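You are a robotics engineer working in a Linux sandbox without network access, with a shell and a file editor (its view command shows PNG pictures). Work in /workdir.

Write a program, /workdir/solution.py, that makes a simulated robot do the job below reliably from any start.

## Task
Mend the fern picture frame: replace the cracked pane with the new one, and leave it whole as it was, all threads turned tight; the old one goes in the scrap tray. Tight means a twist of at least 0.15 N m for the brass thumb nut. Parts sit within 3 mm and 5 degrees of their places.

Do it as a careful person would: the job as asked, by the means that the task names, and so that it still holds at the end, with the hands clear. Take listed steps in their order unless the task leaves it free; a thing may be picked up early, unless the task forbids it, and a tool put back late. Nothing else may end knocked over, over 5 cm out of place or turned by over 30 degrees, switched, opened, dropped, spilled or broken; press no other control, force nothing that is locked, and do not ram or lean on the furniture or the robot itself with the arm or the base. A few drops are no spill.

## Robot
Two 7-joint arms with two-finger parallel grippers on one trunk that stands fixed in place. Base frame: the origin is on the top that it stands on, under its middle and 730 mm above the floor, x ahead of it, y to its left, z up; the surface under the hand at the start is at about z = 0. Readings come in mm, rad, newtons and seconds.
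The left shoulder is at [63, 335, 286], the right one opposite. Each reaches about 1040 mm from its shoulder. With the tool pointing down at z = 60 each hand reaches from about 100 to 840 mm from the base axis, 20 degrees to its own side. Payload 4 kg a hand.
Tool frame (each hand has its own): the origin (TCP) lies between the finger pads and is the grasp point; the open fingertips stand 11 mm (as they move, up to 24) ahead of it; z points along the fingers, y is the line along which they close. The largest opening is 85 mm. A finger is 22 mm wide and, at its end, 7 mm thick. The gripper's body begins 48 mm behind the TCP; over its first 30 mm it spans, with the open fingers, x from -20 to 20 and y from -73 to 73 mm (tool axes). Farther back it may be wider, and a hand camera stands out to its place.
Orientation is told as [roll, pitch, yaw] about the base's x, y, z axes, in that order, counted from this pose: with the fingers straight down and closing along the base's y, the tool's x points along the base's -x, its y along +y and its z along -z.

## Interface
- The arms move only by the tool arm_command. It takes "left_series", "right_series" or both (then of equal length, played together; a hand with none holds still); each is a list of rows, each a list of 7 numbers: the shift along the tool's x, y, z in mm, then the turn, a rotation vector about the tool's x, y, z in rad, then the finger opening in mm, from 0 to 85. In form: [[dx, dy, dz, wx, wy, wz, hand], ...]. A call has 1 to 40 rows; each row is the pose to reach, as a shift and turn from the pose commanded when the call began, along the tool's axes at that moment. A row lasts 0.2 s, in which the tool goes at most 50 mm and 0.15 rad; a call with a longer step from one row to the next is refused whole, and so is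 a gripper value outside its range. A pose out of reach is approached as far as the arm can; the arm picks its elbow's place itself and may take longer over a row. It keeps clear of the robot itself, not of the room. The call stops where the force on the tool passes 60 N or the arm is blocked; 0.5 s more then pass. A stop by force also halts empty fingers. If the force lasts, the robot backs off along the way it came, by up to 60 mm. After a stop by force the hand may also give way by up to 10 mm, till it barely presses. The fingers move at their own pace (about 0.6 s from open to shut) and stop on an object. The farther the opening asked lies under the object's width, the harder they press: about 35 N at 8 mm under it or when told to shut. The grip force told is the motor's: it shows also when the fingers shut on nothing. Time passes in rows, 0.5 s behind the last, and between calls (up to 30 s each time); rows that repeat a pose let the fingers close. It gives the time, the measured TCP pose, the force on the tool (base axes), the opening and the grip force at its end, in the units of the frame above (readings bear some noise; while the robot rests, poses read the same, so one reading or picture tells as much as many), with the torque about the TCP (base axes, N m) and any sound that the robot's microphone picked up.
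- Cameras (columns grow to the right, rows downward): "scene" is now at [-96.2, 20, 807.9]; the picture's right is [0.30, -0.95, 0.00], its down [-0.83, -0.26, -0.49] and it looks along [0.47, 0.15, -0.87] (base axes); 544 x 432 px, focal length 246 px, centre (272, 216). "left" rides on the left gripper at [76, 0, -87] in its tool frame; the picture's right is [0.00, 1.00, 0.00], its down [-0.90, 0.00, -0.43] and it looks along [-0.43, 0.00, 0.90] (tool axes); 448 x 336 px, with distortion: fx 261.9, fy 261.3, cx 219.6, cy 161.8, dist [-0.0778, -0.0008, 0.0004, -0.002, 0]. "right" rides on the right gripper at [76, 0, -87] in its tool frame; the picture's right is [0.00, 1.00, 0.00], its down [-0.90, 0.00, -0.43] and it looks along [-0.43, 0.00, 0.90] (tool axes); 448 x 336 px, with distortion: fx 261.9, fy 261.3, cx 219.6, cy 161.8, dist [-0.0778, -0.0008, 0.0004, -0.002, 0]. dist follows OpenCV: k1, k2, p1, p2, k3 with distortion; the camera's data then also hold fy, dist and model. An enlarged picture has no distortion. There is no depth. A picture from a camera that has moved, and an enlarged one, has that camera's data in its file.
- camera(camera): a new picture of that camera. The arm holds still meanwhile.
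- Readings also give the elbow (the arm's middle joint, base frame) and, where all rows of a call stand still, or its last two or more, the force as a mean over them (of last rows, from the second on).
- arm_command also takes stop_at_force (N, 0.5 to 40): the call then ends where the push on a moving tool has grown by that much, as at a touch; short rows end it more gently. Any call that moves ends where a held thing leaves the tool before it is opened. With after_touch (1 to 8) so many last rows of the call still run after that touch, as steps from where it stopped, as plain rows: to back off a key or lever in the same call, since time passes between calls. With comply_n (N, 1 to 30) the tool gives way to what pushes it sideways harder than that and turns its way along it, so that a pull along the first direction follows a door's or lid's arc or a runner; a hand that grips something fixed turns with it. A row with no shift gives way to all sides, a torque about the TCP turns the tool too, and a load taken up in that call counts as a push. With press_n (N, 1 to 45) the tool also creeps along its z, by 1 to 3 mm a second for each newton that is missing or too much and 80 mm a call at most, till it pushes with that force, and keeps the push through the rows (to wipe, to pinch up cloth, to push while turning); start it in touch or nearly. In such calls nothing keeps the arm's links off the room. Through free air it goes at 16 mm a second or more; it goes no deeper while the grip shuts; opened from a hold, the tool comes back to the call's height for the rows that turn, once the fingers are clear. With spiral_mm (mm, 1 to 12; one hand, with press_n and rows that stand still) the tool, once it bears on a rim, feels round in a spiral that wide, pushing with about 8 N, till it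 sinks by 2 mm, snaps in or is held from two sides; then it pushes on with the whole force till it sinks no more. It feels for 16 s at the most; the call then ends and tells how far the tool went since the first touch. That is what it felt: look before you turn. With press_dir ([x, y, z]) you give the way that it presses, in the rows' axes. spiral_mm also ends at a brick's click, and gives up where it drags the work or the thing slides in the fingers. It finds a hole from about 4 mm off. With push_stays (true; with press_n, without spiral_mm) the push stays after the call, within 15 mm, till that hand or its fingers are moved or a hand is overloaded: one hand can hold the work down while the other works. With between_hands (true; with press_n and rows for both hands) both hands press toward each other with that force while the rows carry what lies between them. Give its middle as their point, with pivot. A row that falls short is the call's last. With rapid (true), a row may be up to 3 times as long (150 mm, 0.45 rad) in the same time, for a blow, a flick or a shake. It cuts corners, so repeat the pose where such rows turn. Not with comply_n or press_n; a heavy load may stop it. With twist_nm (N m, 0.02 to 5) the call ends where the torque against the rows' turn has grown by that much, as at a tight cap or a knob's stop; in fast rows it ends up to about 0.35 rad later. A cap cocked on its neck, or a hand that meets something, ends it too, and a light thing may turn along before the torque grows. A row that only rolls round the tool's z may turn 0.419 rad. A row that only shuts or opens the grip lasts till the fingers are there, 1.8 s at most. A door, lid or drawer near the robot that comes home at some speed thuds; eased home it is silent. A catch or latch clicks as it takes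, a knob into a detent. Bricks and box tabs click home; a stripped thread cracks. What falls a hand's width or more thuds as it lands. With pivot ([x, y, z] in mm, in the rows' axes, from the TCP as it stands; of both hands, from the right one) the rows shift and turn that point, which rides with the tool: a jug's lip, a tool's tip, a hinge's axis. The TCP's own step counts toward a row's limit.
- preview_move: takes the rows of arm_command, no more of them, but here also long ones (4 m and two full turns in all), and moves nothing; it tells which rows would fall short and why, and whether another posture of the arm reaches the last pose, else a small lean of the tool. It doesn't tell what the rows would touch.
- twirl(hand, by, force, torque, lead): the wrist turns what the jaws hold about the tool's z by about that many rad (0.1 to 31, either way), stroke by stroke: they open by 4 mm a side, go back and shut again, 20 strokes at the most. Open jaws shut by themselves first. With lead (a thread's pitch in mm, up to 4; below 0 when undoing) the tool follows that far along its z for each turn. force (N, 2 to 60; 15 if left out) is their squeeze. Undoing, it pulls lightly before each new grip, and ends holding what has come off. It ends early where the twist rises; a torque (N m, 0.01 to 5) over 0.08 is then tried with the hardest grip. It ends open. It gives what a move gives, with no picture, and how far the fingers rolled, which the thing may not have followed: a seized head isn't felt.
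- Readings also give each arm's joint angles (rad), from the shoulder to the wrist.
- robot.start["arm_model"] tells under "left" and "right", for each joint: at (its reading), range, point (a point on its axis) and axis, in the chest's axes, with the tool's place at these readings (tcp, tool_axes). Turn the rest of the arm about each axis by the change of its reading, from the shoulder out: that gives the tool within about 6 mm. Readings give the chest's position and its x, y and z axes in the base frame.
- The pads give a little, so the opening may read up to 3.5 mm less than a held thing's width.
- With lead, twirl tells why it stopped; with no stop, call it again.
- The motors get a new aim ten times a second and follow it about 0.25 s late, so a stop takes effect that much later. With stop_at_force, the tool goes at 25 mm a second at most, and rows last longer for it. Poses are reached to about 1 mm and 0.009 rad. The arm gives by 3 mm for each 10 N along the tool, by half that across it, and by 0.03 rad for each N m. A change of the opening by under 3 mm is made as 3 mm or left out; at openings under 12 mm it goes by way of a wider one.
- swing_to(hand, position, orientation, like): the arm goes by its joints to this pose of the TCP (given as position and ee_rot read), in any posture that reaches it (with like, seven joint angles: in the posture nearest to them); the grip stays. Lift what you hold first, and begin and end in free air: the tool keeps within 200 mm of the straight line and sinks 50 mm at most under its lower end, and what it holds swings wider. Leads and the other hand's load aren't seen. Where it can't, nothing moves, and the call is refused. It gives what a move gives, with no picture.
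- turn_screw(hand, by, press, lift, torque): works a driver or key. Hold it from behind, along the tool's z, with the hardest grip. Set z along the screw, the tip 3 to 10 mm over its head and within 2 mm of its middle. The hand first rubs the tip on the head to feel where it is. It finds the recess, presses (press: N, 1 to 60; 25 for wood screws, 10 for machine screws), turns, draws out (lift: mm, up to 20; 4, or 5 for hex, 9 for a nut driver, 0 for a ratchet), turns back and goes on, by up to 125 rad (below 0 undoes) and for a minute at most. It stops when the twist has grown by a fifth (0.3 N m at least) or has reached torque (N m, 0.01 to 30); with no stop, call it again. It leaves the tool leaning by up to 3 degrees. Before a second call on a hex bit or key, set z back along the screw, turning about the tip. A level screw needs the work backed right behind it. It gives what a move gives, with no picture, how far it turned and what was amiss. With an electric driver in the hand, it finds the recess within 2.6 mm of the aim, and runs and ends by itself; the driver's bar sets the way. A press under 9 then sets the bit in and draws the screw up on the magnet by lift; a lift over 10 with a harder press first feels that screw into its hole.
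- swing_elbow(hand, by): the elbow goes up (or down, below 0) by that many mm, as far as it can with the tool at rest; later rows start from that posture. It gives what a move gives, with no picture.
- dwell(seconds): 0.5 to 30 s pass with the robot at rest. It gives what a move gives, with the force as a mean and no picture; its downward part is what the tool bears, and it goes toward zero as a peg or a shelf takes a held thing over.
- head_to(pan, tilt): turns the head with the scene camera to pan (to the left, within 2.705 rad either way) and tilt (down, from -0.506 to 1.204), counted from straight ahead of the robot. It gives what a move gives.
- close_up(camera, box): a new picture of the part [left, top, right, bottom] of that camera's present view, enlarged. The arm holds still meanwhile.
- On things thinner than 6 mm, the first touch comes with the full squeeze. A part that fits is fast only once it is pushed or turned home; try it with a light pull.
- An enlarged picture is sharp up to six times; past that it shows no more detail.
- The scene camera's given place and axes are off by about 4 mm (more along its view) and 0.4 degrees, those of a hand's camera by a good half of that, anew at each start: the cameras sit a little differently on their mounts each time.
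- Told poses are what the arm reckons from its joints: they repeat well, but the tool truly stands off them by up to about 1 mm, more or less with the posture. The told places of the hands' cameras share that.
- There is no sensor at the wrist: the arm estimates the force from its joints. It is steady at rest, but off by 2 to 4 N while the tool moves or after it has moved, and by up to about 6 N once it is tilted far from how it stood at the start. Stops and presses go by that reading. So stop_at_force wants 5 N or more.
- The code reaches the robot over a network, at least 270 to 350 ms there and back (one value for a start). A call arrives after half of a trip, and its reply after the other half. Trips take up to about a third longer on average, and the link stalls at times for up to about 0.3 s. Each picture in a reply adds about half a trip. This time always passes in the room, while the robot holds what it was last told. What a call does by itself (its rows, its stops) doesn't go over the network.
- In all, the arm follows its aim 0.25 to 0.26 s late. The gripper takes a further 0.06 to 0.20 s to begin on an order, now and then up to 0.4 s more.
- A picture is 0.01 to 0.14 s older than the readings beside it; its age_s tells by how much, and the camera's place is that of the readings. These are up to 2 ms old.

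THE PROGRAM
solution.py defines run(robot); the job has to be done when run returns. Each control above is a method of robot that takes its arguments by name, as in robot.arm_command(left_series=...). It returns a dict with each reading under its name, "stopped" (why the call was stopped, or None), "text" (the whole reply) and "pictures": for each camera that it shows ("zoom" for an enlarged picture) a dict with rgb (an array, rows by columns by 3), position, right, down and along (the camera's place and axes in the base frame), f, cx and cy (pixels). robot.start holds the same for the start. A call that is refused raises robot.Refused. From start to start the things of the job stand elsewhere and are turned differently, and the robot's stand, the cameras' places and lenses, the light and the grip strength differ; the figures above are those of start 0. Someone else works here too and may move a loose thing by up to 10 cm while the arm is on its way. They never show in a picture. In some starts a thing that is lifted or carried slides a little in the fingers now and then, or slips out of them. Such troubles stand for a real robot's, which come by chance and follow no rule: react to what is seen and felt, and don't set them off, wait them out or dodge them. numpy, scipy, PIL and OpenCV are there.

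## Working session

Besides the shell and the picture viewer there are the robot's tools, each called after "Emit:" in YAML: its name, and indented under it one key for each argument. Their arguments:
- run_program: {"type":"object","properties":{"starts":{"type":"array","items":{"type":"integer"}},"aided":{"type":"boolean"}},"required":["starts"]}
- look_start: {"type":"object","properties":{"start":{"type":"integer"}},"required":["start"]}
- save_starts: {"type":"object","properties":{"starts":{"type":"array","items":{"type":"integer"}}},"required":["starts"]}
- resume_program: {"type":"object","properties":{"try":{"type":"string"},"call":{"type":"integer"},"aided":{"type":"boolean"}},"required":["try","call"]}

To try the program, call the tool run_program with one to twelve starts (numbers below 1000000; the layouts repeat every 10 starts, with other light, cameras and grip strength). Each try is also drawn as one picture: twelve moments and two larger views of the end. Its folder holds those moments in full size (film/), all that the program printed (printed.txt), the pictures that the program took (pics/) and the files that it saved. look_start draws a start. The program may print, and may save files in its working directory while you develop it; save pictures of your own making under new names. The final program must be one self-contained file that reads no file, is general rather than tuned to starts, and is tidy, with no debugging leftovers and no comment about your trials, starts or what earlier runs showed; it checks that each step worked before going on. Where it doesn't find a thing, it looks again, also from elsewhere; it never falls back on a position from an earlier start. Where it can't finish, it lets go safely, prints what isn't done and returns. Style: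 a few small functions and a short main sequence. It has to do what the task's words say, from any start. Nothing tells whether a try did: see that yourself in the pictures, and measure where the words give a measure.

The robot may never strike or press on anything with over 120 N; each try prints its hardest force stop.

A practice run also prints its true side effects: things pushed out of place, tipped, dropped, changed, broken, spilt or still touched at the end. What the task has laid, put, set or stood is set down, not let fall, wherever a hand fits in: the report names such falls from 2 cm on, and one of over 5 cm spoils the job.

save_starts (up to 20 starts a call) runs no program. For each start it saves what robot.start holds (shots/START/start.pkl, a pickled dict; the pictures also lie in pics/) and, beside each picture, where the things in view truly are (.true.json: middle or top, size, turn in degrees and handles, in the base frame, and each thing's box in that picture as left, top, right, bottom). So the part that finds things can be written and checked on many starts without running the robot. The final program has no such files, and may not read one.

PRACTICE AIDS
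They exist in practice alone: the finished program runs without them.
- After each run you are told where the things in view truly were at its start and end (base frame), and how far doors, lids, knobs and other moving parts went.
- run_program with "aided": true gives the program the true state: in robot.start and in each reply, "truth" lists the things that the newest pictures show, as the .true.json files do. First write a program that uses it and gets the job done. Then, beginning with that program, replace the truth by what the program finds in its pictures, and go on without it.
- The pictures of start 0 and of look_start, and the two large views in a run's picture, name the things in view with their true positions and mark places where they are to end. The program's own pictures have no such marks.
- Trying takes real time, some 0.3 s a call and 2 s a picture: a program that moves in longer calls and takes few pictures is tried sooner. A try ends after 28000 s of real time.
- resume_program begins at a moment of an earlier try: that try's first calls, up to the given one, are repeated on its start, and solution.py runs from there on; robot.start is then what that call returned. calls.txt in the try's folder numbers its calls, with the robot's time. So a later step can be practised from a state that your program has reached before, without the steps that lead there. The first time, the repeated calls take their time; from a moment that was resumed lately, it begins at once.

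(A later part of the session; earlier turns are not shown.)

```bash
cd /workdir; ./lg 012_14 choose 230
```

```text
   > choose_pane_grip [-104.    0.    2.   90.    0.   90.] True
221 arm_c r 3 t 716.9 [379.8,-300.0,300.2] [1.0,0.1,0.4] [-0.01,-0.04,-0.1] 85.2 0.1 [ 0.1  0.1 -0.   1.8  0.   1.3  0. ]  
222 swing r 0 t 726.6 [339.7,420.9,299.9] [1.7,-0.2,-1.7] [0.02,0.02,-0.09] 85.2 0.1 [ 0.9  1.   0.   0.7  2.2 -1.2 -0.2]  
223 arm_c r 5 t 728.5 [339.8,420.4,135.2] [2.5,0.3,-0.8] [0.07,0.11,-0.04] 60.4 0.1 [ 0.9  1.2 -0.   0.9  2.1 -1.   0.2]  
225 arm_c r 17 stop_at_force=15 t 733.4 [320.8,453.2,81.7] [4.6,0.5,-2.5] [0.23,0.25,0.23] 60.4 0.0 [ 1.   1.3 -0.   0.8  2.1 -0.9  0.2]  
   pane [281.0, 525.0, 66.0] 0 [-0.56 35.59 75.62]
226 arm_c r 1 t 734.9 [323.1,450.3,90.4] [3.7,0.9,-4.5] [0.29,0.3,0.1] 53.2 0.7 [ 0.9  1.3 -0.1  0.8  2.  -0.9  0.2]  
   pane [280.0, 526.0, 68.0] 2 [ 0.4  30.   84.79]
227 arm_c r 1 t 736.5 [324.7,447.3,97.6] [3.4,1.8,-3.0] [0.14,0.18,0.18] 47.6 0.4 [ 0.9  1.3 -0.1  0.8  2.  -0.9  0.2]  
   pane [278.0, 529.0, 71.0] 4 [ 0.4  27.24 93.92]
228 arm_c r 1 t 738.0 [325.7,445.3,105.2] [3.2,0.7,-3.7] [0.19,0.15,0.02] 40.4 0.2 [ 0.9  1.3 -0.1  0.8  2.  -0.9  0.3]  
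   pane [276.0, 533.0, 73.0] 7 [  0.23  22.54 103.39]
229 arm_c r 1 t 739.6 [326.2,444.8,112.8] [2.3,1.2,-4.5] [0.26,0.18,-0.05] 33.5 0.3 [ 0.9  1.3 -0.1  0.8  2.  -0.9  0.3]  
   pane [274.0, 535.0, 76.0] 10 [  0.93  16.44 109.29]
230 arm_c r 1 t 741.1 [326.2,444.4,119.6] [3.3,1.2,-3.9] [0.25,0.2,0.03] 27.6 0.1 [ 0.9  1.3 -0.2  0.9  1.9 -0.9  0.4]  
   pane [273.0, 537.0, 79.0] 13 [  0.61  10.55 113.76]
231 arm_c r 1 t 742.7 [326.0,444.9,125.2] [2.9,1.0,-4.3] [0.28,0.15,0.03] 20.8 0.3 [ 0.9  1.3 -0.2  0.9  1.9 -0.9  0.4]  
   pane [272.0, 540.0, 81.0] 17 [  0.07   4.33 117.88]
232 arm_c r 1 t 744.2 [325.6,446.0,131.1] [3.0,0.4,-4.8] [0.37,0.13,-0.09] 14.0 0.5 [ 0.8  1.3 -0.2  0.9  1.9 -1.   0.4]  
   pane [270.0, 542.0, 84.0] 20 [  1.01  -1.66 120.51]
233 arm_c r 1 t 745.7 [325.5,446.0,130.9] [3.0,0.4,-4.3] [0.39,0.14,-0.08] 4.0 30.0 [ 0.8  1.3 -0.2  0.9  1.9 -1.   0.4]  
   pane [270.0, 542.0, 86.0] 22 [  0.93   0.36 119.63]
234 arm_c r 33 t 753.3 [295.7,112.1,130.1] [1.1,2.1,-2.4] [-0.18,-0.24,0.02] 4.0 29.8 [ 0.4  1.2 -0.2  2.4  1.  -1.5  2. ]  
235 swing l 0 t 759.4 [366.8,183.4,400.1] [2.4,1.6,-0.8] [-0.01,0.27,0.01] 84.8 0.1 [ 0.3  0.1 -0.1  1.5  0.   1.6 -0. ]  
236 arm_c l 9 t 762.1 [300.9,205.0,324.6] [2.6,0.1,-1.2] [0.1,0.41,0.11] 84.8 0.1 [ 0.3 -0.1 -0.1  1.9 -0.   1.3  1.2]  
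   > fit 0.95 [301.64 215.07  -0.74   0.     0.    87.05]
   > fit 0.62 [300.07 224.46 112.43   0.71   5.74  87.32]
239 arm_c r 3 t 764.7 [297.1,103.9,126.3] [0.7,3.3,-3.2] [0.05,-0.09,-0.13] 4.0 30.5 [ 0.3  1.2 -0.2  2.4  1.  -1.5  2.1]  
240 arm_c r 1 t 765.8 [297.0,103.8,126.1] [1.0,3.2,-2.6] [-0.03,-0.08,-0.08] 4.0 30.1 [ 0.3  1.2 -0.2  2.4  1.  -1.5  2.1]  
   > fit 0.88 [302.35 222.34 104.29  -0.86   9.25  86.21]
242 arm_c r 4 t 768.1 [298.2,95.8,122.7] [0.5,2.1,-3.5] [-0.06,-0.08,-0.22] 4.0 30.2 [ 0.3  1.2 -0.2  2.4  1.1 -1.5  2.1]  
243 arm_c r 1 t 769.2 [297.9,96.0,122.9] [0.8,2.1,-3.4] [-0.07,-0.08,-0.18] 4.0 29.9 [ 0.3  1.2 -0.2  2.4  1.1 -1.5  2.1]  
244 arm_c r 9 stop_at_force=10 t 771.9 [298.2,95.9,105.9] [0.4,1.7,-1.2] [-0.25,-0.16,-0.1] 4.0 29.9 [ 0.3  1.3 -0.2  2.3  1.1 -1.5  2.1]  
   > fit 0.91 [301.77 215.19  89.29   0.45   6.49  87.17]
246 arm_c r 7 stop_at_force=10 t 774.7 [298.4,95.9,93.8] [-0.3,-0.1,-0.7] [0.01,-0.16,-0.32] 4.0 29.8 [ 0.3  1.3 -0.2  2.3  1.1 -1.5  2.1]  
247 arm_c l 9 t 777.5 [361.5,172.9,399.7] [2.1,0.3,-0.4] [-0.02,0.41,-0.04] 84.8 0.0 [ 0.3  0.1 -0.2  1.5  0.   1.6 -0. ]  
248 swing l 0 t 783.4 [59.3,680.0,400.4] [1.7,0.1,-0.1] [-0.06,0.19,-0.05] 84.8 0.0 [-1.6  0.1  0.   1.5 -0.   1.6  0. ]  
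249 arm_c r 1 t 784.6 [298.5,95.9,92.9] [1.3,2.1,-1.9] [0.11,-0.16,0.05] 14.0 0.9 [ 0.3  1.3 -0.2  2.3  1.1 -1.5  2.1]  
250 arm_c r 8 t 787.1 [298.7,107.0,96.5] [0.2,-1.3,-1.3] [0.1,-0.3,-0.26] 60.0 0.1 [ 0.4  1.2 -0.2  2.4  1.  -1.4  2. ]  
251 arm_c r 11 t 790.2 [297.2,65.7,100.5] [-0.1,2.4,-1.7] [0.02,-0.17,-0.33] 60.0 0.0 [ 0.3  1.2 -0.1  2.4  1.1 -1.5  2.1]  
252 arm_c r 5 t 792.2 [296.2,65.4,300.5] [0.4,1.5,-2.9] [0.23,-0.18,-0.29] 60.0 0.0 [ 0.2  0.4 -0.2  2.5  1.2 -1.2  1.4]  
253 swing r 0 t 801.1 [380.4,-300.3,400.0] [0.4,-1.6,-1.5] [0.35,-0.06,-0.17] 60.0 0.1 [-0.1  0.  -0.2  1.5  0.   1.6  0. ]  
=== checkpoint new after call 253
254 swing r 0 t 804.6 [271.4,-63.1,399.7] [1.5,-0.2,0.3] [0.14,-0.02,-0.09] 60.0 0.1 [ 0.8  0.1 -0.1  1.5  0.   1.6 -0. ]  
255 arm_c r 9 t 807.2 [307.0,216.1,209.5] [-1.2,0.3,-0.6] [-0.16,-0.48,-0.01] 84.8 0.1 [ 1.2  0.8  0.1  1.  -0.   1.4 -1.1]  
   > fit 0.94 [300.65 214.6   -0.3    0.     0.    86.78]
   > fit 0.78 [301.13 214.03  66.27   0.57   0.18  86.72]
257 arm_c r 7 t 810.2 [131.9,91.3,120.0] [-0.4,-0.3,0.8] [0.1,-0.22,0.04] 84.8 0.2 [ 1.4  0.5 -0.   1.8  0.   0.8 -1.2]  
   > fit 0.97 [120.2  144.68   0.25   0.     0.   102.1 ]
259 arm_c r 2 t 812.5 [139.1,55.5,56.8] [0.1,0.8,0.9] [-0.22,-0.15,-0.04] 44.0 0.0 [ 1.4  0.6 -0.   2.   0.   0.5 -1.2]  
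260 arm_c r 6 stop_at_force=12 t 814.6 [139.1,55.3,26.1] [-0.6,-0.1,1.0] [-0.1,-0.16,-0.01] 44.0 0.1 [ 1.4  0.7 -0.   2.   0.   0.5 -1.2]  
261 arm_c r 1 t 815.9 [139.1,55.5,26.5] [-0.1,0.1,-0.2] [-0.22,-0.12,-0.02] 28.1 31.0 [ 1.4  0.7 -0.   2.   0.   0.5 -1.2]  
262 arm_c r 7 t 818.3 [139.3,55.8,160.6] [-0.7,0.7,-3.8] [-0.12,-0.38,-0.13] 28.1 31.4 [ 1.4  0.4 -0.   1.9  0.   0.9 -1.2]  
263 arm_c r 11 t 821.4 [296.2,123.7,132.2] [0.2,-0.3,0.0] [-0.15,-0.27,-0.07] 28.1 31.0 [ 1.1  0.6  0.1  1.5 -0.1  1.  -1.1]  
   > fit 0.63 [301.64 213.89 105.73   0.19  -0.35  86.59]
265 arm_c r 1 t 823.1 [295.5,124.9,128.1] [-1.3,0.0,-0.7] [-0.16,-0.47,-0.04] 28.1 31.0 [ 1.2  0.7  0.1  1.5 -0.1  1.  -1.1]  
   > fit 0.62 [301.35 215.15 101.81   0.19  -0.32  86.59]
267 arm_c r 1 t 824.9 [294.8,124.4,127.8] [-0.3,-0.5,-0.5] [-0.05,-0.27,-0.08] 28.1 30.9 [ 1.2  0.7  0.1  1.5 -0.1  1.  -1.1]  
268 arm_c r 9 stop_at_force=10 t 827.5 [295.4,124.1,110.8] [-0.5,-0.1,-2.2] [-0.12,-0.32,-0.07] 28.1 30.9 [ 1.2  0.7  0.1  1.6 -0.1  0.9 -1.1]  
   > fit 0.62 [301.1  214.62  84.55   0.17  -0.08  86.61]
270 arm_c r 7 stop_at_force=10 t 830.4 [295.2,124.3,97.7] [-0.8,1.0,-0.8] [-0.22,-0.34,-0.08] 28.1 30.6 [ 1.1  0.7  0.1  1.6 -0.1  0.9 -1.1]  
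271 arm_c r 1 t 831.7 [295.2,124.4,97.9] [-0.6,0.6,0.3] [-0.02,-0.35,-0.1] 44.4 0.1 [ 1.1  0.7  0.1  1.6 -0.1  0.9 -1.1]  
=== checkpoint rim2 after call 271
272 arm_c r 4 t 833.4 [294.9,124.6,161.1] [-0.3,0.3,-1.5] [0.05,-0.17,-0.23] 44.4 0.1 [ 1.2  0.6  0.1  1.5 -0.1  1.  -1.1]  
273 arm_c r 6 t 835.5 [430.2,220.5,120.8] [0.1,-0.5,-0.7] [0.15,-0.02,-0.09] 85.2 0.0 [ 1.   1.   0.   0.8 -0.   1.3 -0.8]  
   > nuts_seen [array([430.24, 220.16,   0.  ])]
275 arm_c r 2 t 837.9 [430.4,220.1,46.9] [-0.1,-0.5,1.9] [0.15,-0.11,-0.09] 36.4 0.1 [ 1.   1.1  0.   0.9 -0.   1.2 -0.8]  
276 arm_c r 4 stop_at_force=12 t 839.6 [430.4,220.2,27.1] [0.3,0.0,-0.1] [0.05,-0.03,-0.03] 36.4 0.0 [ 1.   1.1  0.   0.9 -0.   1.1 -0.8]  
277 arm_c r 1 t 841.1 [430.4,220.3,27.2] [-0.4,0.2,-0.1] [-0.01,-0.12,-0.03] 22.8 26.8 [ 1.   1.1  0.   0.9 -0.   1.1 -0.8]  
278 arm_c r 7 t 843.5 [430.5,220.3,160.4] [0.0,1.5,-2.5] [-0.16,-0.19,-0.16] 22.8 26.5 [ 1.   1.   0.   0.7 -0.   1.4 -0.8]  
279 arm_c r 24 t 849.1 [243.1,306.5,191.5] [-0.2,0.3,-0.7] [0.06,-0.22,-0.16] 22.8 26.0 [ 1.1  1.  -0.5  0.7  0.4  1.5  1.9]  
   > fit 0.8 [300.8  215.45  71.17   0.     0.    86.65]
   > spot oak 0.81151414 [300. 220.   0.   0.   0.  87.]
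   > fit 0.8 [300.8  215.45  71.17   0.     0.    86.65]
281 arm_c r 2 t 851.5 [243.2,307.0,123.7] [-1.0,-1.0,-1.1] [0.15,-0.24,-0.11] 22.8 27.0 [ 1.1  1.1 -0.5  0.8  0.4  1.4  1.9]  
282 arm_c r 1 t 852.6 [243.2,306.9,122.9] [0.0,-0.1,-1.6] [0.01,-0.08,-0.03] 22.8 26.6 [ 1.1  1.1 -0.5  0.8  0.4  1.4  1.9]  
283 arm_c r 6 t 855.2 [243.3,306.9,116.5] [-1.2,-1.7,2.1] [0.03,-0.16,0.0] 22.8 32.6 [ 1.1  1.1 -0.5  0.8  0.4  1.3  1.9]  
   nut [([244.0, 307.0, 96.0], 74.0, 0)]
284 arm_c r 11 t 860.3 [243.3,306.8,115.7] [-1.4,-1.5,2.5] [-0.01,-0.3,-0.12] 22.8 31.9 [ 1.6  1.1  0.9  0.8 -0.8  1.5 -1.7]  
   nut [([244.0, 307.0, 96.0], -159.0, 0)]
285 arm_c r 1 t 861.3 [242.8,306.5,115.8] [-0.5,-0.3,-7.9] [0.19,-0.16,-0.14] 22.8 32.4 [ 1.6  1.1  0.9  0.8 -0.8  1.5 -1.7]  
   nut [([243.0, 307.0, 96.0], -159.0, 0)]
286 arm_c r 1 t 862.4 [243.8,307.2,115.7] [1.2,-0.4,-3.3] [0.02,-0.2,-0.12] 22.8 31.7 [ 1.6  1.1  0.9  0.8 -0.8  1.5 -1.7]  
287 arm_c r 11 t 867.5 [243.5,306.9,116.2] [-0.4,-0.2,-1.2] [-0.03,-0.23,-0.14] 32.5 0.1 [ 1.   1.1 -0.8  0.8  0.7  1.4  1.7]  
288 arm_c r 1 t 869.3 [243.1,307.0,116.0] [0.6,0.5,-0.1] [-0.12,-0.12,-0.13] 22.4 32.2 [ 1.   1.1 -0.8  0.8  0.7  1.4  1.7]  
289 arm_c r 11 twist_nm=0.3 t 874.0 [243.6,306.6,115.2] [1.5,-3.5,0.0] [0.21,-0.25,-0.02] 22.4 31.4 [ 1.6  1.1  1.   0.8 -0.9  1.5 -1.7]  
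   nut [([244.0, 307.0, 95.0], -30.0, 0)]
290 arm_c r 11 t 879.0 [243.3,306.9,115.8] [-0.4,-0.4,-1.1] [0.14,-0.33,-0.04] 32.5 0.0 [ 1.   1.1 -0.9  0.8  0.8  1.4  1.7]  
291 arm_c r 1 t 880.3 [243.3,306.9,115.6] [-1.1,-0.2,-1.4] [0.14,-0.4,-0.02] 22.8 32.6 [ 1.   1.1 -0.9  0.8  0.8  1.4  1.7]  
292 arm_c r 11 twist_nm=0.3 t 885.2 [243.3,306.8,114.7] [-1.1,-0.7,-1.1] [0.08,-0.36,-0.03] 22.8 32.3 [ 1.6  1.1  0.9  0.8 -0.8  1.5 -1.7]  
   nut [([244.0, 307.0, 95.0], 95.0, 0)]
293 arm_c r 11 t 890.0 [243.1,307.6,114.3] [-0.5,-0.2,0.0] [0.05,-0.25,-0.16] 32.0 0.1 [ 1.   1.2 -1.   0.8  0.9  1.5  1.7]  
294 arm_c r 1 t 891.4 [243.4,306.9,115.1] [-1.0,-1.1,-0.9] [-0.28,-0.32,-0.19] 22.8 26.9 [ 1.   1.2 -1.   0.8  0.9  1.5  1.7]  
295 arm_c r 11 twist_nm=0.3 t 896.8 [243.4,306.7,114.1] [-1.3,-0.1,0.3] [-0.04,-0.41,-0.1] 22.8 26.9 [ 1.6  1.1  0.9  0.8 -0.8  1.4 -1.7]  
   nut [([244.0, 307.0, 94.0], -140.0, 0)]
296 arm_c r 11 t 901.9 [243.6,307.0,113.7] [-1.1,0.3,-0.7] [-0.15,-0.26,-0.11] 32.0 0.0 [ 1.   1.2 -0.9  0.8  0.8  1.4  1.7]  
297 arm_c r 1 t 903.7 [243.6,306.9,113.9] [1.1,1.2,-0.6] [-0.12,-0.28,-0.09] 22.8 31.6 [ 1.   1.2 -0.9  0.8  0.8  1.4  1.7]  
298 arm_c r 11 twist_nm=0.3 t 908.3 [243.1,307.0,113.2] [-0.4,-0.5,-2.2] [0.06,-0.28,-0.13] 22.8 32.5 [ 1.6  1.1  0.9  0.8 -0.8  1.4 -1.7]  
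   nut [([244.0, 307.0, 93.0], -15.0, 0)]
299 arm_c r 11 t 913.2 [243.0,307.1,113.2] [0.4,-0.1,-1.0] [0.08,-0.15,-0.21] 32.5 0.1 [ 1.   1.2 -0.9  0.8  0.8  1.4  1.7]  
300 arm_c r 1 t 915.1 [243.2,306.8,113.1] [-0.1,-0.4,-0.3] [0.08,-0.21,-0.22] 22.8 32.6 [ 1.   1.2 -0.9  0.8  0.8  1.4  1.7]  
301 arm_c r 11 twist_nm=0.3 t 922.0 [243.5,306.9,112.2] [-0.2,-0.3,-0.5] [-0.02,-0.22,-0.04] 22.8 32.3 [ 1.6  1.1  0.9  0.8 -0.8  1.5 -1.7]  
   nut [([244.0, 307.0, 93.0], 111.0, 0)]
302 arm_c r 11 t 926.7 [243.6,306.9,113.2] [-0.2,0.7,-0.4] [-0.2,-0.15,-0.09] 32.5 0.1 [ 1.   1.2 -0.9  0.8  0.8  1.5  1.7]  
303 arm_c r 1 t 928.7 [243.5,306.9,112.9] [-0.7,0.2,-1.0] [-0.11,-0.22,-0.1] 22.4 32.2 [ 1.   1.2 -0.9  0.8  0.8  1.5  1.7]  
304 arm_c r 11 twist_nm=0.3 t 933.3 [243.3,307.0,112.1] [-0.7,-1.5,-0.2] [0.21,-0.19,-0.13] 22.4 31.8 [ 1.6  1.1  0.9  0.8 -0.8  1.5 -1.7]  
   nut [([244.0, 307.0, 92.0], -121.0, 0)]
305 arm_c r 11 t 938.1 [242.7,306.9,111.8] [0.2,-0.4,-0.8] [0.16,-0.16,-0.02] 32.5 0.1 [ 1.   1.2 -0.9  0.8  0.8  1.4  1.7]  
306 arm_c r 1 t 940.0 [243.0,306.8,111.6] [-0.1,-0.6,-0.3] [0.17,-0.23,-0.02] 22.8 32.2 [ 1.   1.2 -0.9  0.8  0.8  1.4  1.7]  
307 arm_c r 11 twist_nm=0.3 t 944.9 [243.4,306.6,110.8] [-0.4,-1.8,-0.1] [-0.07,-0.44,-0.14] 22.8 32.5 [ 1.6  1.1  0.8  0.8 -0.7  1.4 -1.7]  
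   nut [([244.0, 307.0, 91.0], 4.0, 0)]
308 arm_c r 11 t 949.8 [242.7,307.2,111.2] [-0.5,0.4,-1.6] [-0.06,-0.29,-0.16] 32.0 0.0 [ 1.   1.2 -1.   0.8  0.9  1.5  1.7]  
309 arm_c r 1 t 951.1 [243.1,307.0,111.1] [-0.7,-0.2,-1.5] [-0.05,-0.34,-0.12] 22.8 26.3 [ 1.   1.2 -1.   0.8  0.9  1.5  1.7]  
310 arm_c r 11 twist_nm=0.3 t 956.6 [243.3,307.0,110.3] [-0.9,0.7,-0.9] [-0.24,-0.26,-0.13] 22.8 32.3 [ 1.6  1.1  0.9  0.8 -0.8  1.4 -1.7]  
   nut [([244.0, 307.0, 91.0], 128.0, 0)]
311 arm_c r 11 t 961.6 [243.5,307.2,110.0] [0.2,0.3,-0.1] [-0.07,-0.19,-0.12] 31.6 0.1 [ 1.   1.2 -0.9  0.8  0.8  1.4  1.7]  
312 arm_c r 1 t 963.1 [243.2,307.0,110.1] [0.0,0.3,-0.3] [-0.12,-0.21,-0.12] 22.8 32.5 [ 1.   1.2 -0.9  0.8  0.8  1.4  1.7]  
313 arm_c r 40 twist_nm=0.3 t 966.7 [243.1,307.2,109.9] [-0.6,0.1,0.8] [0.01,-0.22,-0.19] 22.8 32.3 [ 1.1  1.1 -0.7  0.8  0.6  1.4  0.6] stopped in row 12 (right hand): the torque grew by the amount asked; the commanded pose is no
   nut [([244.0, 307.0, 90.0], 61.0, 0)]
314 arm_c r 3 t 968.2 [243.1,307.2,109.9] [-1.1,0.6,0.0] [-0.15,-0.33,0.07] 22.8 33.1 [ 1.1  1.1 -0.7  0.8  0.6  1.4  0.6]  
   nut [([244.0, 307.0, 90.0], 61.0, 0)]
315 arm_c r 3 t 969.7 [243.2,307.2,109.8] [-0.7,0.2,-1.4] [-0.09,-0.33,0.16] 22.8 32.9 [ 1.1  1.1 -0.7  0.8  0.6  1.4  0.6]  
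   nut [([244.0, 307.0, 90.0], 61.0, 0)]
316 arm_c r 3 t 971.2 [243.2,307.1,109.8] [-0.4,0.9,-0.5] [-0.16,-0.3,0.01] 22.8 32.0 [ 1.1  1.1 -0.7  0.8  0.6  1.4  0.5]  
   nut [([244.0, 307.0, 90.0], 61.0, 0)]
317 arm_c r 3 t 972.7 [243.2,307.2,109.8] [-0.8,1.0,-0.5] [-0.08,-0.37,0.06] 22.8 33.5 [ 1.1  1.1 -0.7  0.8  0.6  1.4  0.5]  
   nut [([244.0, 307.0, 90.0], 60.0, 0)]
318 arm_c r 3 t 974.3 [243.3,307.1,109.8] [-1.6,0.9,-1.2] [-0.06,-0.45,0.02] 22.8 32.8 [ 1.1  1.1 -0.7  0.8  0.6  1.4  0.4]  
   nut [([244.0, 307.0, 90.0], 60.0, 0)]
319 arm_c r 1 t 975.5 [243.1,306.7,109.9] [-1.6,0.8,-1.2] [-0.15,-0.41,-0.16] 35.6 0.1 [ 1.1  1.1 -0.6  0.8  0.6  1.4  0.4]  
320 arm_c r 3 t 977.2 [242.9,306.8,160.5] [-1.9,-0.3,-2.1] [0.0,-0.4,-0.35] 35.6 0.1 [ 1.1  1.1 -0.7  0.7  0.6  1.5  0.5]  
321 arm_c r 12 t 980.5 [271.6,-64.8,399.9] [-1.1,0.5,-1.8] [-0.08,-0.4,-0.19] 35.6 0.1 [ 0.4  0.1 -0.6  1.5  0.   1.6 -0. ]  
322 swing r 0 t 983.2 [380.5,-300.8,400.0] [-1.8,0.3,-0.9] [-0.05,-0.32,-0.13] 35.6 0.0 [-0.1  0.  -0.2  1.5  0.   1.6  0. ]  
323 swing l 0 t 987.9 [397.1,373.0,399.7] [1.0,1.0,-0.2] [0.04,0.3,0.06] 84.8 0.0 [-0.3  0.1 -0.1  1.5  0.   1.6 -0. ]  
324 arm_c l 13 t 991.4 [370.6,370.2,119.8] [1.6,0.9,-1.9] [-0.13,0.19,0.14] 84.8 0.0 [-0.1  0.3  0.   2.2 -0.   0.6 -1.6]  
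   > nuts_seen [array([368.78, 370.75,   0.  ])]
326 arm_c l 2 t 993.7 [368.6,370.8,46.8] [1.9,0.4,-0.5] [-0.09,0.06,0.0] 36.4 0.1 [-0.1  0.5  0.   2.3 -0.   0.3 -1.6]  
327 arm_c l 4 stop_at_force=12 t 995.4 [368.7,370.6,27.0] [2.2,0.8,-0.2] [0.04,0.28,0.22] 36.4 0.0 [-0.1  0.6  0.   2.3 -0.   0.3 -1.6]  
328 arm_c l 1 t 997.2 [368.5,370.6,26.7] [2.1,0.7,-0.1] [0.02,0.26,0.25] 22.8 32.0 [-0.1  0.6  0.   2.3 -0.   0.3 -1.6]  
329 arm_c l 7 t 999.5 [368.6,370.7,161.0] [1.7,0.5,-1.6] [-0.06,0.31,-0.06] 22.8 32.1 [-0.1  0.2  0.   2.2  0.   0.8 -1.6]  
330 arm_c l 2 t 1000.9 [368.4,300.0,191.7] [1.5,2.4,-1.1] [-0.28,0.17,0.03] 22.8 32.6 [ 0.3  0.2  0.2  2.1 -0.1  0.9 -2. ]  
   > fit 0.64 [300.79 216.9   71.35   0.     0.    86.77]
   > spot oak 0.67467344 [300. 220.   0.   0.   0.  87.]
   > fit 0.64 [300.79 216.9   71.34   0.     0.    86.77]
332 arm_c l 2 t 1003.1 [368.5,301.1,122.6] [2.1,1.2,-1.3] [-0.07,0.38,0.05] 22.8 31.9 [ 0.3  0.3  0.2  2.2 -0.1  0.6 -1.9]  
333 arm_c l 1 t 1004.2 [368.5,301.0,123.0] [2.7,1.3,-1.5] [-0.18,0.44,0.13] 22.8 32.4 [ 0.3  0.3  0.2  2.2 -0.1  0.6 -1.9]  
334 arm_c l 6 t 1006.3 [368.8,301.4,115.6] [1.3,0.8,-0.8] [0.06,0.4,0.08] 22.8 32.9 [ 0.3  0.3  0.2  2.2 -0.1  0.6 -1.9]  
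   nut [([369.0, 300.0, 96.0], 56.0, 0)]
335 arm_c l 11 t 1010.4 [368.0,301.8,114.8] [-3.0,0.1,-2.4] [-0.12,0.03,0.15] 22.8 32.4 [-0.8  0.9 -1.5  2.2  1.1  1.2  0.9]  
   nut [([369.0, 302.0, 96.0], -180.0, 0)]
336 arm_c l 1 t 1011.5 [368.5,301.8,117.2] [-0.7,-2.0,-10.4] [-0.03,0.22,-0.04] 22.8 31.8 [-0.8  0.9 -1.5  2.2  1.1  1.2  0.9]  
   nut [([369.0, 302.0, 98.0], -180.0, 1)]
337 arm_c l 1 t 1012.6 [369.6,301.9,115.0] [4.0,2.3,-6.5] [0.13,0.26,-0.02] 22.8 31.5 [-0.8  0.9 -1.5  2.2  1.1  1.2  0.9]  
338 arm_c l 11 t 1017.1 [369.3,300.5,116.7] [1.4,1.6,-1.0] [-0.18,0.29,0.13] 31.6 0.0 [ 1.   0.7  1.4  2.3 -0.8  0.9 -1.1]  
339 arm_c l 1 t 1018.9 [370.3,302.3,117.0] [3.9,4.0,0.0] [0.01,0.04,0.01] 22.4 32.3 [ 1.   0.7  1.4  2.2 -0.8  0.9 -1.1]  
340 arm_c l 11 twist_nm=0.3 t 1022.6 [368.6,302.5,115.6] [1.2,3.1,-0.5] [0.03,0.16,0.08] 22.4 32.7 [-0.8  0.9 -1.5  2.2  1.1  1.2  0.9]  
   nut [([369.0, 302.0, 95.0], -54.0, 0)]
341 arm_c l 11 t 1026.5 [369.2,300.6,116.2] [1.8,0.9,-0.1] [0.08,0.31,0.18] 32.0 0.1 [ 1.   0.7  1.4  2.3 -0.8  0.9 -1.1]  
342 arm_c l 1 t 1028.3 [368.9,301.0,116.1] [1.7,1.2,0.0] [-0.01,0.25,0.08] 22.4 32.4 [ 1.   0.7  1.4  2.2 -0.8  0.9 -1.1]  
343 arm_c l 11 twist_nm=0.3 t 1032.0 [369.2,302.6,114.9] [1.6,2.5,-0.7] [-0.07,0.29,0.03] 22.0 31.7 [-0.8  0.9 -1.5  2.2  1.1  1.2  0.9]  
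   nut [([369.0, 302.0, 95.0], 74.0, 0)]
344 arm_c l 11 t 1036.1 [369.2,301.1,115.3] [1.9,0.8,-0.4] [-0.12,0.27,-0.07] 32.0 0.2 [ 1.   0.7  1.4  2.3 -0.8  0.9 -1.1]  
345 arm_c l 1 t 1038.0 [369.4,301.4,115.3] [2.6,1.3,-0.2] [-0.12,0.32,0.0] 22.8 32.3 [ 1.   0.7  1.4  2.3 -0.8  0.9 -1.1]  
346 arm_c l 11 twist_nm=0.3 t 1042.6 [369.6,301.9,114.4] [1.5,1.6,-0.4] [0.18,-0.06,0.02] 22.8 32.4 [-0.8  0.9 -1.5  2.2  1.1  1.2  0.9]  
   nut [([370.0, 301.0, 94.0], -160.0, 0)]
347 arm_c l 11 t 1046.7 [369.5,300.5,114.3] [2.8,1.3,-0.5] [-0.06,0.11,-0.02] 31.6 0.1 [ 1.   0.7  1.4  2.2 -0.8  0.9 -1.1]  
348 arm_c l 1 t 1048.1 [369.8,301.2,114.5] [4.7,0.3,-0.6] [-0.08,0.45,-0.14] 22.8 27.3 [ 1.   0.7  1.4  2.3 -0.8  0.9 -1.1]  
349 arm_c l 11 twist_nm=0.3 t 1055.0 [369.6,301.9,113.3] [3.9,2.3,-0.6] [0.07,0.22,0.08] 22.8 27.2 [-0.8  0.9 -1.5  2.2  1.1  1.2  0.9]  
   nut [([370.0, 301.0, 93.0], -35.0, 0)]
350 arm_c l 11 t 1059.0 [368.8,300.8,114.0] [1.1,0.4,-1.1] [0.02,0.32,0.05] 32.0 0.2 [ 1.   0.7  1.4  2.3 -0.9  0.9 -1.1]  
351 arm_c l 1 t 1060.9 [369.3,301.5,114.1] [4.1,1.0,-1.1] [-0.03,0.13,-0.06] 22.8 32.3 [ 1.   0.7  1.4  2.3 -0.8  0.9 -1.1]  
352 arm_c l 11 twist_nm=0.3 t 1066.3 [369.0,301.6,113.0] [2.2,3.5,-0.5] [-0.18,0.06,0.06] 22.8 32.0 [-0.8  0.9 -1.5  2.2  1.1  1.2  0.9]  
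   nut [([369.0, 301.0, 93.0], 89.0, 0)]
353 arm_c l 11 t 1070.3 [369.3,300.6,113.2] [1.7,-0.2,-1.4] [0.01,0.36,-0.04] 31.6 0.1 [ 1.   0.7  1.4  2.3 -0.9  0.9 -1.1]  
354 arm_c l 1 t 1072.5 [369.3,300.9,112.9] [2.1,-0.7,-1.5] [0.18,0.3,0.05] 22.8 32.7 [ 1.   0.7  1.4  2.3 -0.9  0.9 -1.1]  
355 arm_c l 11 twist_nm=0.3 t 1076.4 [369.2,302.2,111.9] [-0.2,1.6,-0.9] [0.03,0.1,-0.04] 22.4 32.6 [-0.8  0.9 -1.5  2.2  1.1  1.2  0.9]  
   nut [([369.0, 302.0, 92.0], -144.0, 0)]
356 arm_c l 11 t 1080.7 [369.0,300.8,112.0] [2.2,1.0,-1.0] [-0.12,0.31,-0.03] 32.0 0.2 [ 1.   0.7  1.4  2.3 -0.9  0.9 -1.1]  
357 arm_c l 1 t 1082.7 [369.4,301.3,112.1] [4.3,2.0,-0.9] [-0.07,0.08,-0.07] 22.4 32.5 [ 1.   0.7  1.4  2.3 -0.9  0.9 -1.1]  
358 arm_c l 11 twist_nm=0.3 t 1086.9 [369.6,301.6,110.8] [2.0,2.4,0.2] [0.19,0.21,0.02] 22.4 31.4 [-0.8  0.9 -1.5  2.2  1.1  1.2  0.9]  
   nut [([370.0, 301.0, 91.0], -15.0, 0)]
359 arm_c l 11 t 1090.9 [369.0,300.6,112.6] [2.1,1.2,-0.6] [-0.01,0.44,0.04] 32.0 0.0 [ 1.   0.7  1.4  2.3 -0.9  0.9 -1.1]  
360 arm_c l 1 t 1092.8 [369.6,301.4,112.4] [5.1,1.7,1.9] [0.01,0.19,0.01] 22.8 32.8 [ 1.   0.7  1.4  2.3 -0.9  0.9 -1.1]  
361 arm_c l 11 twist_nm=0.3 t 1096.6 [368.1,302.0,111.2] [-0.6,3.6,-0.3] [-0.25,0.24,-0.11] 22.8 32.2 [-0.8  0.9 -1.5  2.2  1.1  1.2  0.9]  
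   nut [([368.0, 302.0, 91.0], 112.0, 0)]
362 arm_c l 11 t 1100.6 [369.7,300.7,111.9] [2.1,0.7,0.2] [0.06,0.37,-0.2] 31.6 0.1 [ 1.   0.7  1.4  2.3 -0.9  0.9 -1.1]  
363 arm_c l 1 t 1102.0 [368.5,301.1,111.0] [1.4,0.0,1.0] [0.08,0.46,-0.08] 22.8 27.9 [ 1.   0.7  1.4  2.3 -0.9  0.9 -1.1]  
364 arm_c l 11 twist_nm=0.3 t 1104.4 [369.1,302.6,110.3] [1.9,1.3,-0.5] [-0.19,0.19,-0.2] 22.4 30.9 [ 0.3  0.3  0.3  2.2 -0.2  0.6 -0.3] stopped in row 6 (left hand): the torque grew by the amount asked; the commanded pose is now 
   nut [([368.0, 302.0, 90.0], 45.0, 0)]
365 arm_c l 3 t 1105.9 [368.9,302.5,110.3] [2.8,0.2,-0.3] [-0.1,0.52,0.06] 22.4 31.0 [ 0.3  0.3  0.3  2.2 -0.2  0.6 -0.3]  
   nut [([368.0, 302.0, 90.0], 45.0, 0)]
366 arm_c l 3 t 1107.3 [369.1,302.5,110.3] [2.8,0.4,0.0] [-0.04,0.39,0.01] 22.4 30.8 [ 0.3  0.3  0.2  2.2 -0.1  0.6 -0.3]  
   nut [([368.0, 302.0, 90.0], 43.0, 0)]
367 arm_c l 3 t 1108.8 [369.1,302.5,110.2] [2.0,0.3,-0.4] [-0.16,0.28,-0.07] 22.8 31.3 [ 0.3  0.3  0.2  2.2 -0.1  0.6 -0.2]  
   nut [([368.0, 302.0, 90.0], 43.0, 0)]
368 arm_c l 3 t 1110.3 [369.1,302.5,110.2] [1.8,0.3,-0.1] [0.05,0.24,0.25] 22.8 31.5 [ 0.3  0.3  0.2  2.2 -0.1  0.6 -0.2]  
   nut [([368.0, 302.0, 90.0], 42.0, 0)]
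369 arm_c l 3 t 1111.8 [369.2,302.4,110.2] [1.8,0.9,-0.3] [-0.03,0.5,0.05] 22.8 31.9 [ 0.3  0.3  0.2  2.2 -0.1  0.6 -0.2]  
   nut [([368.0, 302.0, 90.0], 42.0, 0)]
370 arm_c l 1 t 1113.1 [369.1,302.4,110.1] [2.1,1.3,-0.9] [-0.04,0.55,-0.03] 36.4 0.1 [ 0.3  0.3  0.2  2.2 -0.1  0.6 -0.2]  
```

```bash
cd /workdir && ls . src dev runs && wc -l src/* && cat src/a_base.py src/b_vision.py
```

```text
.:
dev
lg
m.png
mc.py
mont.py
pics
runs
shots
solution.py
src
start0
tab.py

dev:
build.py
dbg.py
e1.py
e2.py
e3.py
e4.py
ed.py
lay.py
lib0.py
m1.py
m2.py
room.py
t1.py
t2.py
t3.py
t4.py
t5.py
t6.py
t7.py
tools.py

runs:
002_start5
003_start0
004_start0
005_start0
006_start0
007_start10
007_start11
007_start12
007_start13
007_start14
007_start15
007_start16
007_start17
007_start18
007_start19
008_start10
008_start11
008_start14
008_start17
009_start10
009_start14
009_start17
010_start10
010_start14
010_start17
011_start14
012_start14

src:
a_base.py
b_vision.py
c_arm.py
d_plan.py
e_find.py
f_steps.py
   98 src/a_base.py
  121 src/b_vision.py
  156 src/c_arm.py
  210 src/d_plan.py
   87 src/e_find.py
  199 src/f_steps.py
  871 total
"""Replace the cracked pane of a stand-off picture frame.

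Lengths are in mm and angles in rad. Poses are 4 x 4 matrices in the base frame. A thing's pose
lies under its middle, with x along its long side and z up.
"""
from collections import namedtuple
from itertools import product

import cv2
import numpy as np
from numpy.linalg import inv, norm
from scipy import ndimage
from scipy.spatial.transform import Rotation


class Unfinished(Exception):
    """A step could not be done."""


# ---------------------------------------------------------------- poses

def shift(x=0.0, y=0.0, z=0.0):
    pose = np.eye(4)
    pose[:3, 3] = x, y, z
    return pose


def turn(axis, angle):
    i, j = {"x": (1, 2), "y": (2, 0), "z": (0, 1)}[axis]
    pose = np.eye(4)
    pose[i, i] = pose[j, j] = np.cos(angle)
    pose[j, i], pose[i, j] = np.sin(angle), -np.sin(angle)
    return pose


def as_step(pose):
    """Shift and rotation vector of a pose."""
    return np.r_[pose[:3, 3], Rotation.from_matrix(pose[:3, :3]).as_rotvec()]


def from_step(step):
    pose = shift(*step[:3])
    pose[:3, :3] = Rotation.from_rotvec(step[3:]).as_matrix()
    return pose


def line(start, end, count):
    """Evenly spaced poses after start, up to end."""
    step = as_step(inv(start) @ end)
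    return [start @ from_step(step * k / count) for k in range(1, count + 1)]


def carry(pose, points):
    return np.asarray(points, float) @ pose[:3, :3].T + pose[:3, 3]


def yaw_of(pose):
    return np.arctan2(pose[1, 0], pose[0, 0])


def flat(x, y, yaw, z=0.0):
    return shift(x, y, z) @ turn("z", yaw)


def on_mat(pose):
    return flat(*pose[:2, 3], yaw_of(pose))


def raised(pose, by):
    return shift(z=by) @ pose


def at_height(pose, z):
    return raised(pose, z - pose[2, 3])


def apart(a, b):
    """Distance of two poses, seen from above."""
    return norm(a[:2, 3] - b[:2, 3])


def tilt_between(a, b):
    """The angle between two poses' z axes, in degrees."""
    return np.degrees(np.arccos(np.clip(a[:3, 2] @ b[:3, 2], -1, 1)))


def corners(half_x, half_y, z=0.0):
    return np.array([(i * half_x, j * half_y, z) for i, j in ((1, 1), (1, -1), (-1, -1), (-1, 1))])


# ---------------------------------------------------------------- the parts

# Half length, half width and height. "glass" is the frame without its rim, "base" without its pane too.
SIZES = {"frame": (105, 80, 98), "glass": (105, 80, 71), "base": (98, 73, 42), "stud": (5, 5, 91),
         "pane": (105, 80, 68), "tray": (130, 105, 30), "rim": (105, 80, 12), "nut": (12, 12, 15)}
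STUDS = corners(88, 63)
BLOCK_TOP, PANE_SEAT, RIM_SEAT, NUT_SEAT, STUD_TIP = 64, 67, 71, 83, 91
DOWN = turn("x", np.pi)  # fingers down, the camera toward the pose's x


# ---------------------------------------------------------------- seeing

def project(picture, points):
    rays = np.asarray(points, float) - picture["position"]
    scale = picture["f"] / np.maximum(rays @ picture["along"], 1.0)
    return np.stack([picture["cx"] + scale * (rays @ picture["right"]),
                     picture["cy"] + scale * (rays @ picture["down"])], -1)


def colours(picture, points):
    """The colours (0 to 1) at a grid of points; black outside the picture."""
    pixels = (project(picture, points) - 0.5).astype(np.float32)
    return cv2.remap(picture["rgb"].astype(np.float32) / 255, pixels, None, cv2.INTER_LINEAR)


def materials(rgb):
    hue, saturation, value = cv2.split(cv2.cvtColor(rgb, cv2.COLOR_RGB2HSV))
    mat = (hue > 90) & (hue < 175) & (saturation > 0.13)
    return {"mat": mat,
            "oak": (hue > 22) & (hue < 50) & (saturation > 0.33) & (value > 0.3),
            "felt": ((hue < 14) | (hue > 340)) & (saturation > 0.25),
            "paper": (saturation < 0.25) & (value > 0.7),
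            "grey": ~mat & (saturation < 0.22) & (value > 0.08) & (value < 0.7)}


def grid(x_range, y_range, z, cell):
    x, y = np.meshgrid(np.arange(*x_range, cell), np.arange(*y_range, cell), indexing="ij")
    return np.stack([x, y, np.full(x.shape, z)], -1).astype(float)


def spot(picture, material, z, outer, inner=(0, 0), cell=4):
    """Rough pose of a rectangle (or ring) of a material with mat around it, and how well it fits."""
    points = grid((-100, 660), (-600, 900), z, cell)
    seen = materials(colours(picture, points))
    inside, around = seen[material].astype(np.float32), seen["mat"].astype(np.float32)
    patch = grid((-48 * cell, 49 * cell), (-48 * cell, 49 * cell), 0, cell)
    fits = []
    for yaw in np.radians(np.arange(0, 180, 3)):
        local = np.abs(carry(turn("z", -yaw), patch)[..., :2])
        beyond = (local - outer).max(-1)
        body = (beyond < 0) & ((local - inner).max(-1) >= 0)
        border = (beyond < 20) & ~body
        score = (cv2.filter2D(inside, -1, body / body.sum() - border / border.sum())
                 + 0.3 * cv2.filter2D(around, -1, border / border.sum()))
        fits.append((score.max(), flat(*points.reshape(-1, 3)[score.argmax(), :2], yaw)))
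    return max(fits, key=lambda fit: fit[0])


def outline(half_x, half_y, z, trim):
    """Points along a rectangle, trim short of its corners, each with its outward normal."""
    return np.array(
        [(t, s * half_y, z, 0, s, 0) for s in (1, -1) for t in np.arange(trim - half_x, half_x - trim, 3)]
        + [(s * half_x, t, z, s, 0, 0) for s in (1, -1) for t in np.arange(trim - half_y, half_y - trim, 3)],
        float)


def fading(level):
    return -5 * ndimage.gaussian_filter1d(level, 2, order=1)


def ridge(level):
    return -25 * ndimage.gaussian_filter1d(level - level.mean(), 2, order=2)


# Per thing: its edges, the depth of the wall under them, and what marks an edge in a row of colours.
RIM_EDGES = (np.vstack([outline(105, 80, 12, 28), outline(77, 52, 12, 8) * (1, 1, 1, -1, -1, 1)]), 12,
             lambda rgb: fading(rgb @ (2, -1, -1)))
TRAY_EDGES = (outline(130, 105, 30, 25), 30, lambda rgb: fading(rgb @ (2, -4, 2) / (rgb.sum(-1) + 0.1)))
PAPER_EDGES = (outline(98, 73, 41.6, 22), 0, lambda rgb: fading(rgb[..., 2]))
PANE_EDGES = (outline(104.6, 79.6, 3.8, 6), 0, lambda rgb: ridge(rgb.mean(-1)))


def edge_offsets(picture, model, pose, width):
    """How far each edge point lies off its edge in the picture, how clear that is, and whether in view."""
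    edges, wall, response = model
    points, normals = edges[:, None, :3], edges[:, None, 3:]
    facing = np.sum((carry(inv(pose), picture["position"]) - points) * normals, -1, keepdims=True) > 0
    across = points + np.linspace(-width, width, 41)[:, None] * normals
    strength, visible = 0, True
    for level in (across, across - facing * (0, 0, wall)):
        rgb = np.mean([colours(picture, carry(pose, level + t * np.cross(normals, (0, 0, 1))))
                       for t in (-1, 0, 1)], 0)
        strength = strength + ndimage.zoom(response(rgb), (1, 5)) / 2
        visible = visible & (rgb.sum(-1).min(1) > 0)
    return np.linspace(-width, width, strength.shape[1])[strength.argmax(1)], strength.max(1), visible


def fit(picture, model, pose, reach=12.0, free=(0, 1, 2, 5)):
    """Move a pose along its free axes till the model's edges lie on the picture's: (share that do, pose)."""
    points, normals, free = model[0][:, :3], model[0][:, 3:], list(free)
    pixel = max(norm(pose[:3, 3] - picture["position"]) / picture["f"], 0.4)
    for width in np.maximum((reach, reach / 2, 0, 0), 6 * pixel):
        found, strength, visible = edge_offsets(picture, model, pose, width)
        clear = visible & (strength > 0.07)
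        planes = np.cross(np.cross(normals, (0, 0, 1)), points - carry(inv(pose), picture["position"]))
        planes /= np.sum(planes * normals, 1)[:, None]
        slopes = np.hstack([planes, np.cross(points, planes) / 100])[:, free]
        step, miss = np.zeros(6), found
        for scale in np.geomspace(width, width / 8, 10):
            weighted = slopes.T * clear / (1 + (miss / scale) ** 2) ** 2
            step[free] = np.linalg.solve(weighted @ slopes + 1e-3 * np.eye(len(free)), weighted @ found)
            miss = found - slopes @ step[free]
        pose = pose @ from_step(step / (1, 1, 1, 100, 100, 100))
    return np.sum(clear & (np.abs(miss) < 1.2 * pixel)) / max(visible.sum(), len(points) / 4), pose


def nuts_seen(picture, around, reach):
    """The middles of the brass discs that stand on the mat within reach of a point, nearest first."""
    cell = min(reach / 150, 1.0)
    points = grid((-reach, reach), (-reach, reach), 14.5, cell) + (*around[:2], 0)
    red, green, blue = cv2.split(colours(picture, points))
    labels, count = ndimage.label(ndimage.binary_opening((red > 0.95 * green) & (red > 0.2)))
    found = []
    for label, box in enumerate(ndimage.find_objects(labels), 1):
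        blob = points[box][labels[box] == label]
        middle = blob.mean(0)
        if 280 < len(blob) * cell ** 2 < 560 and norm(blob - middle, axis=1).max() < 15:
            found.append(middle * (1, 1, 0))
    return sorted(found, key=lambda middle: norm(middle - around))
```

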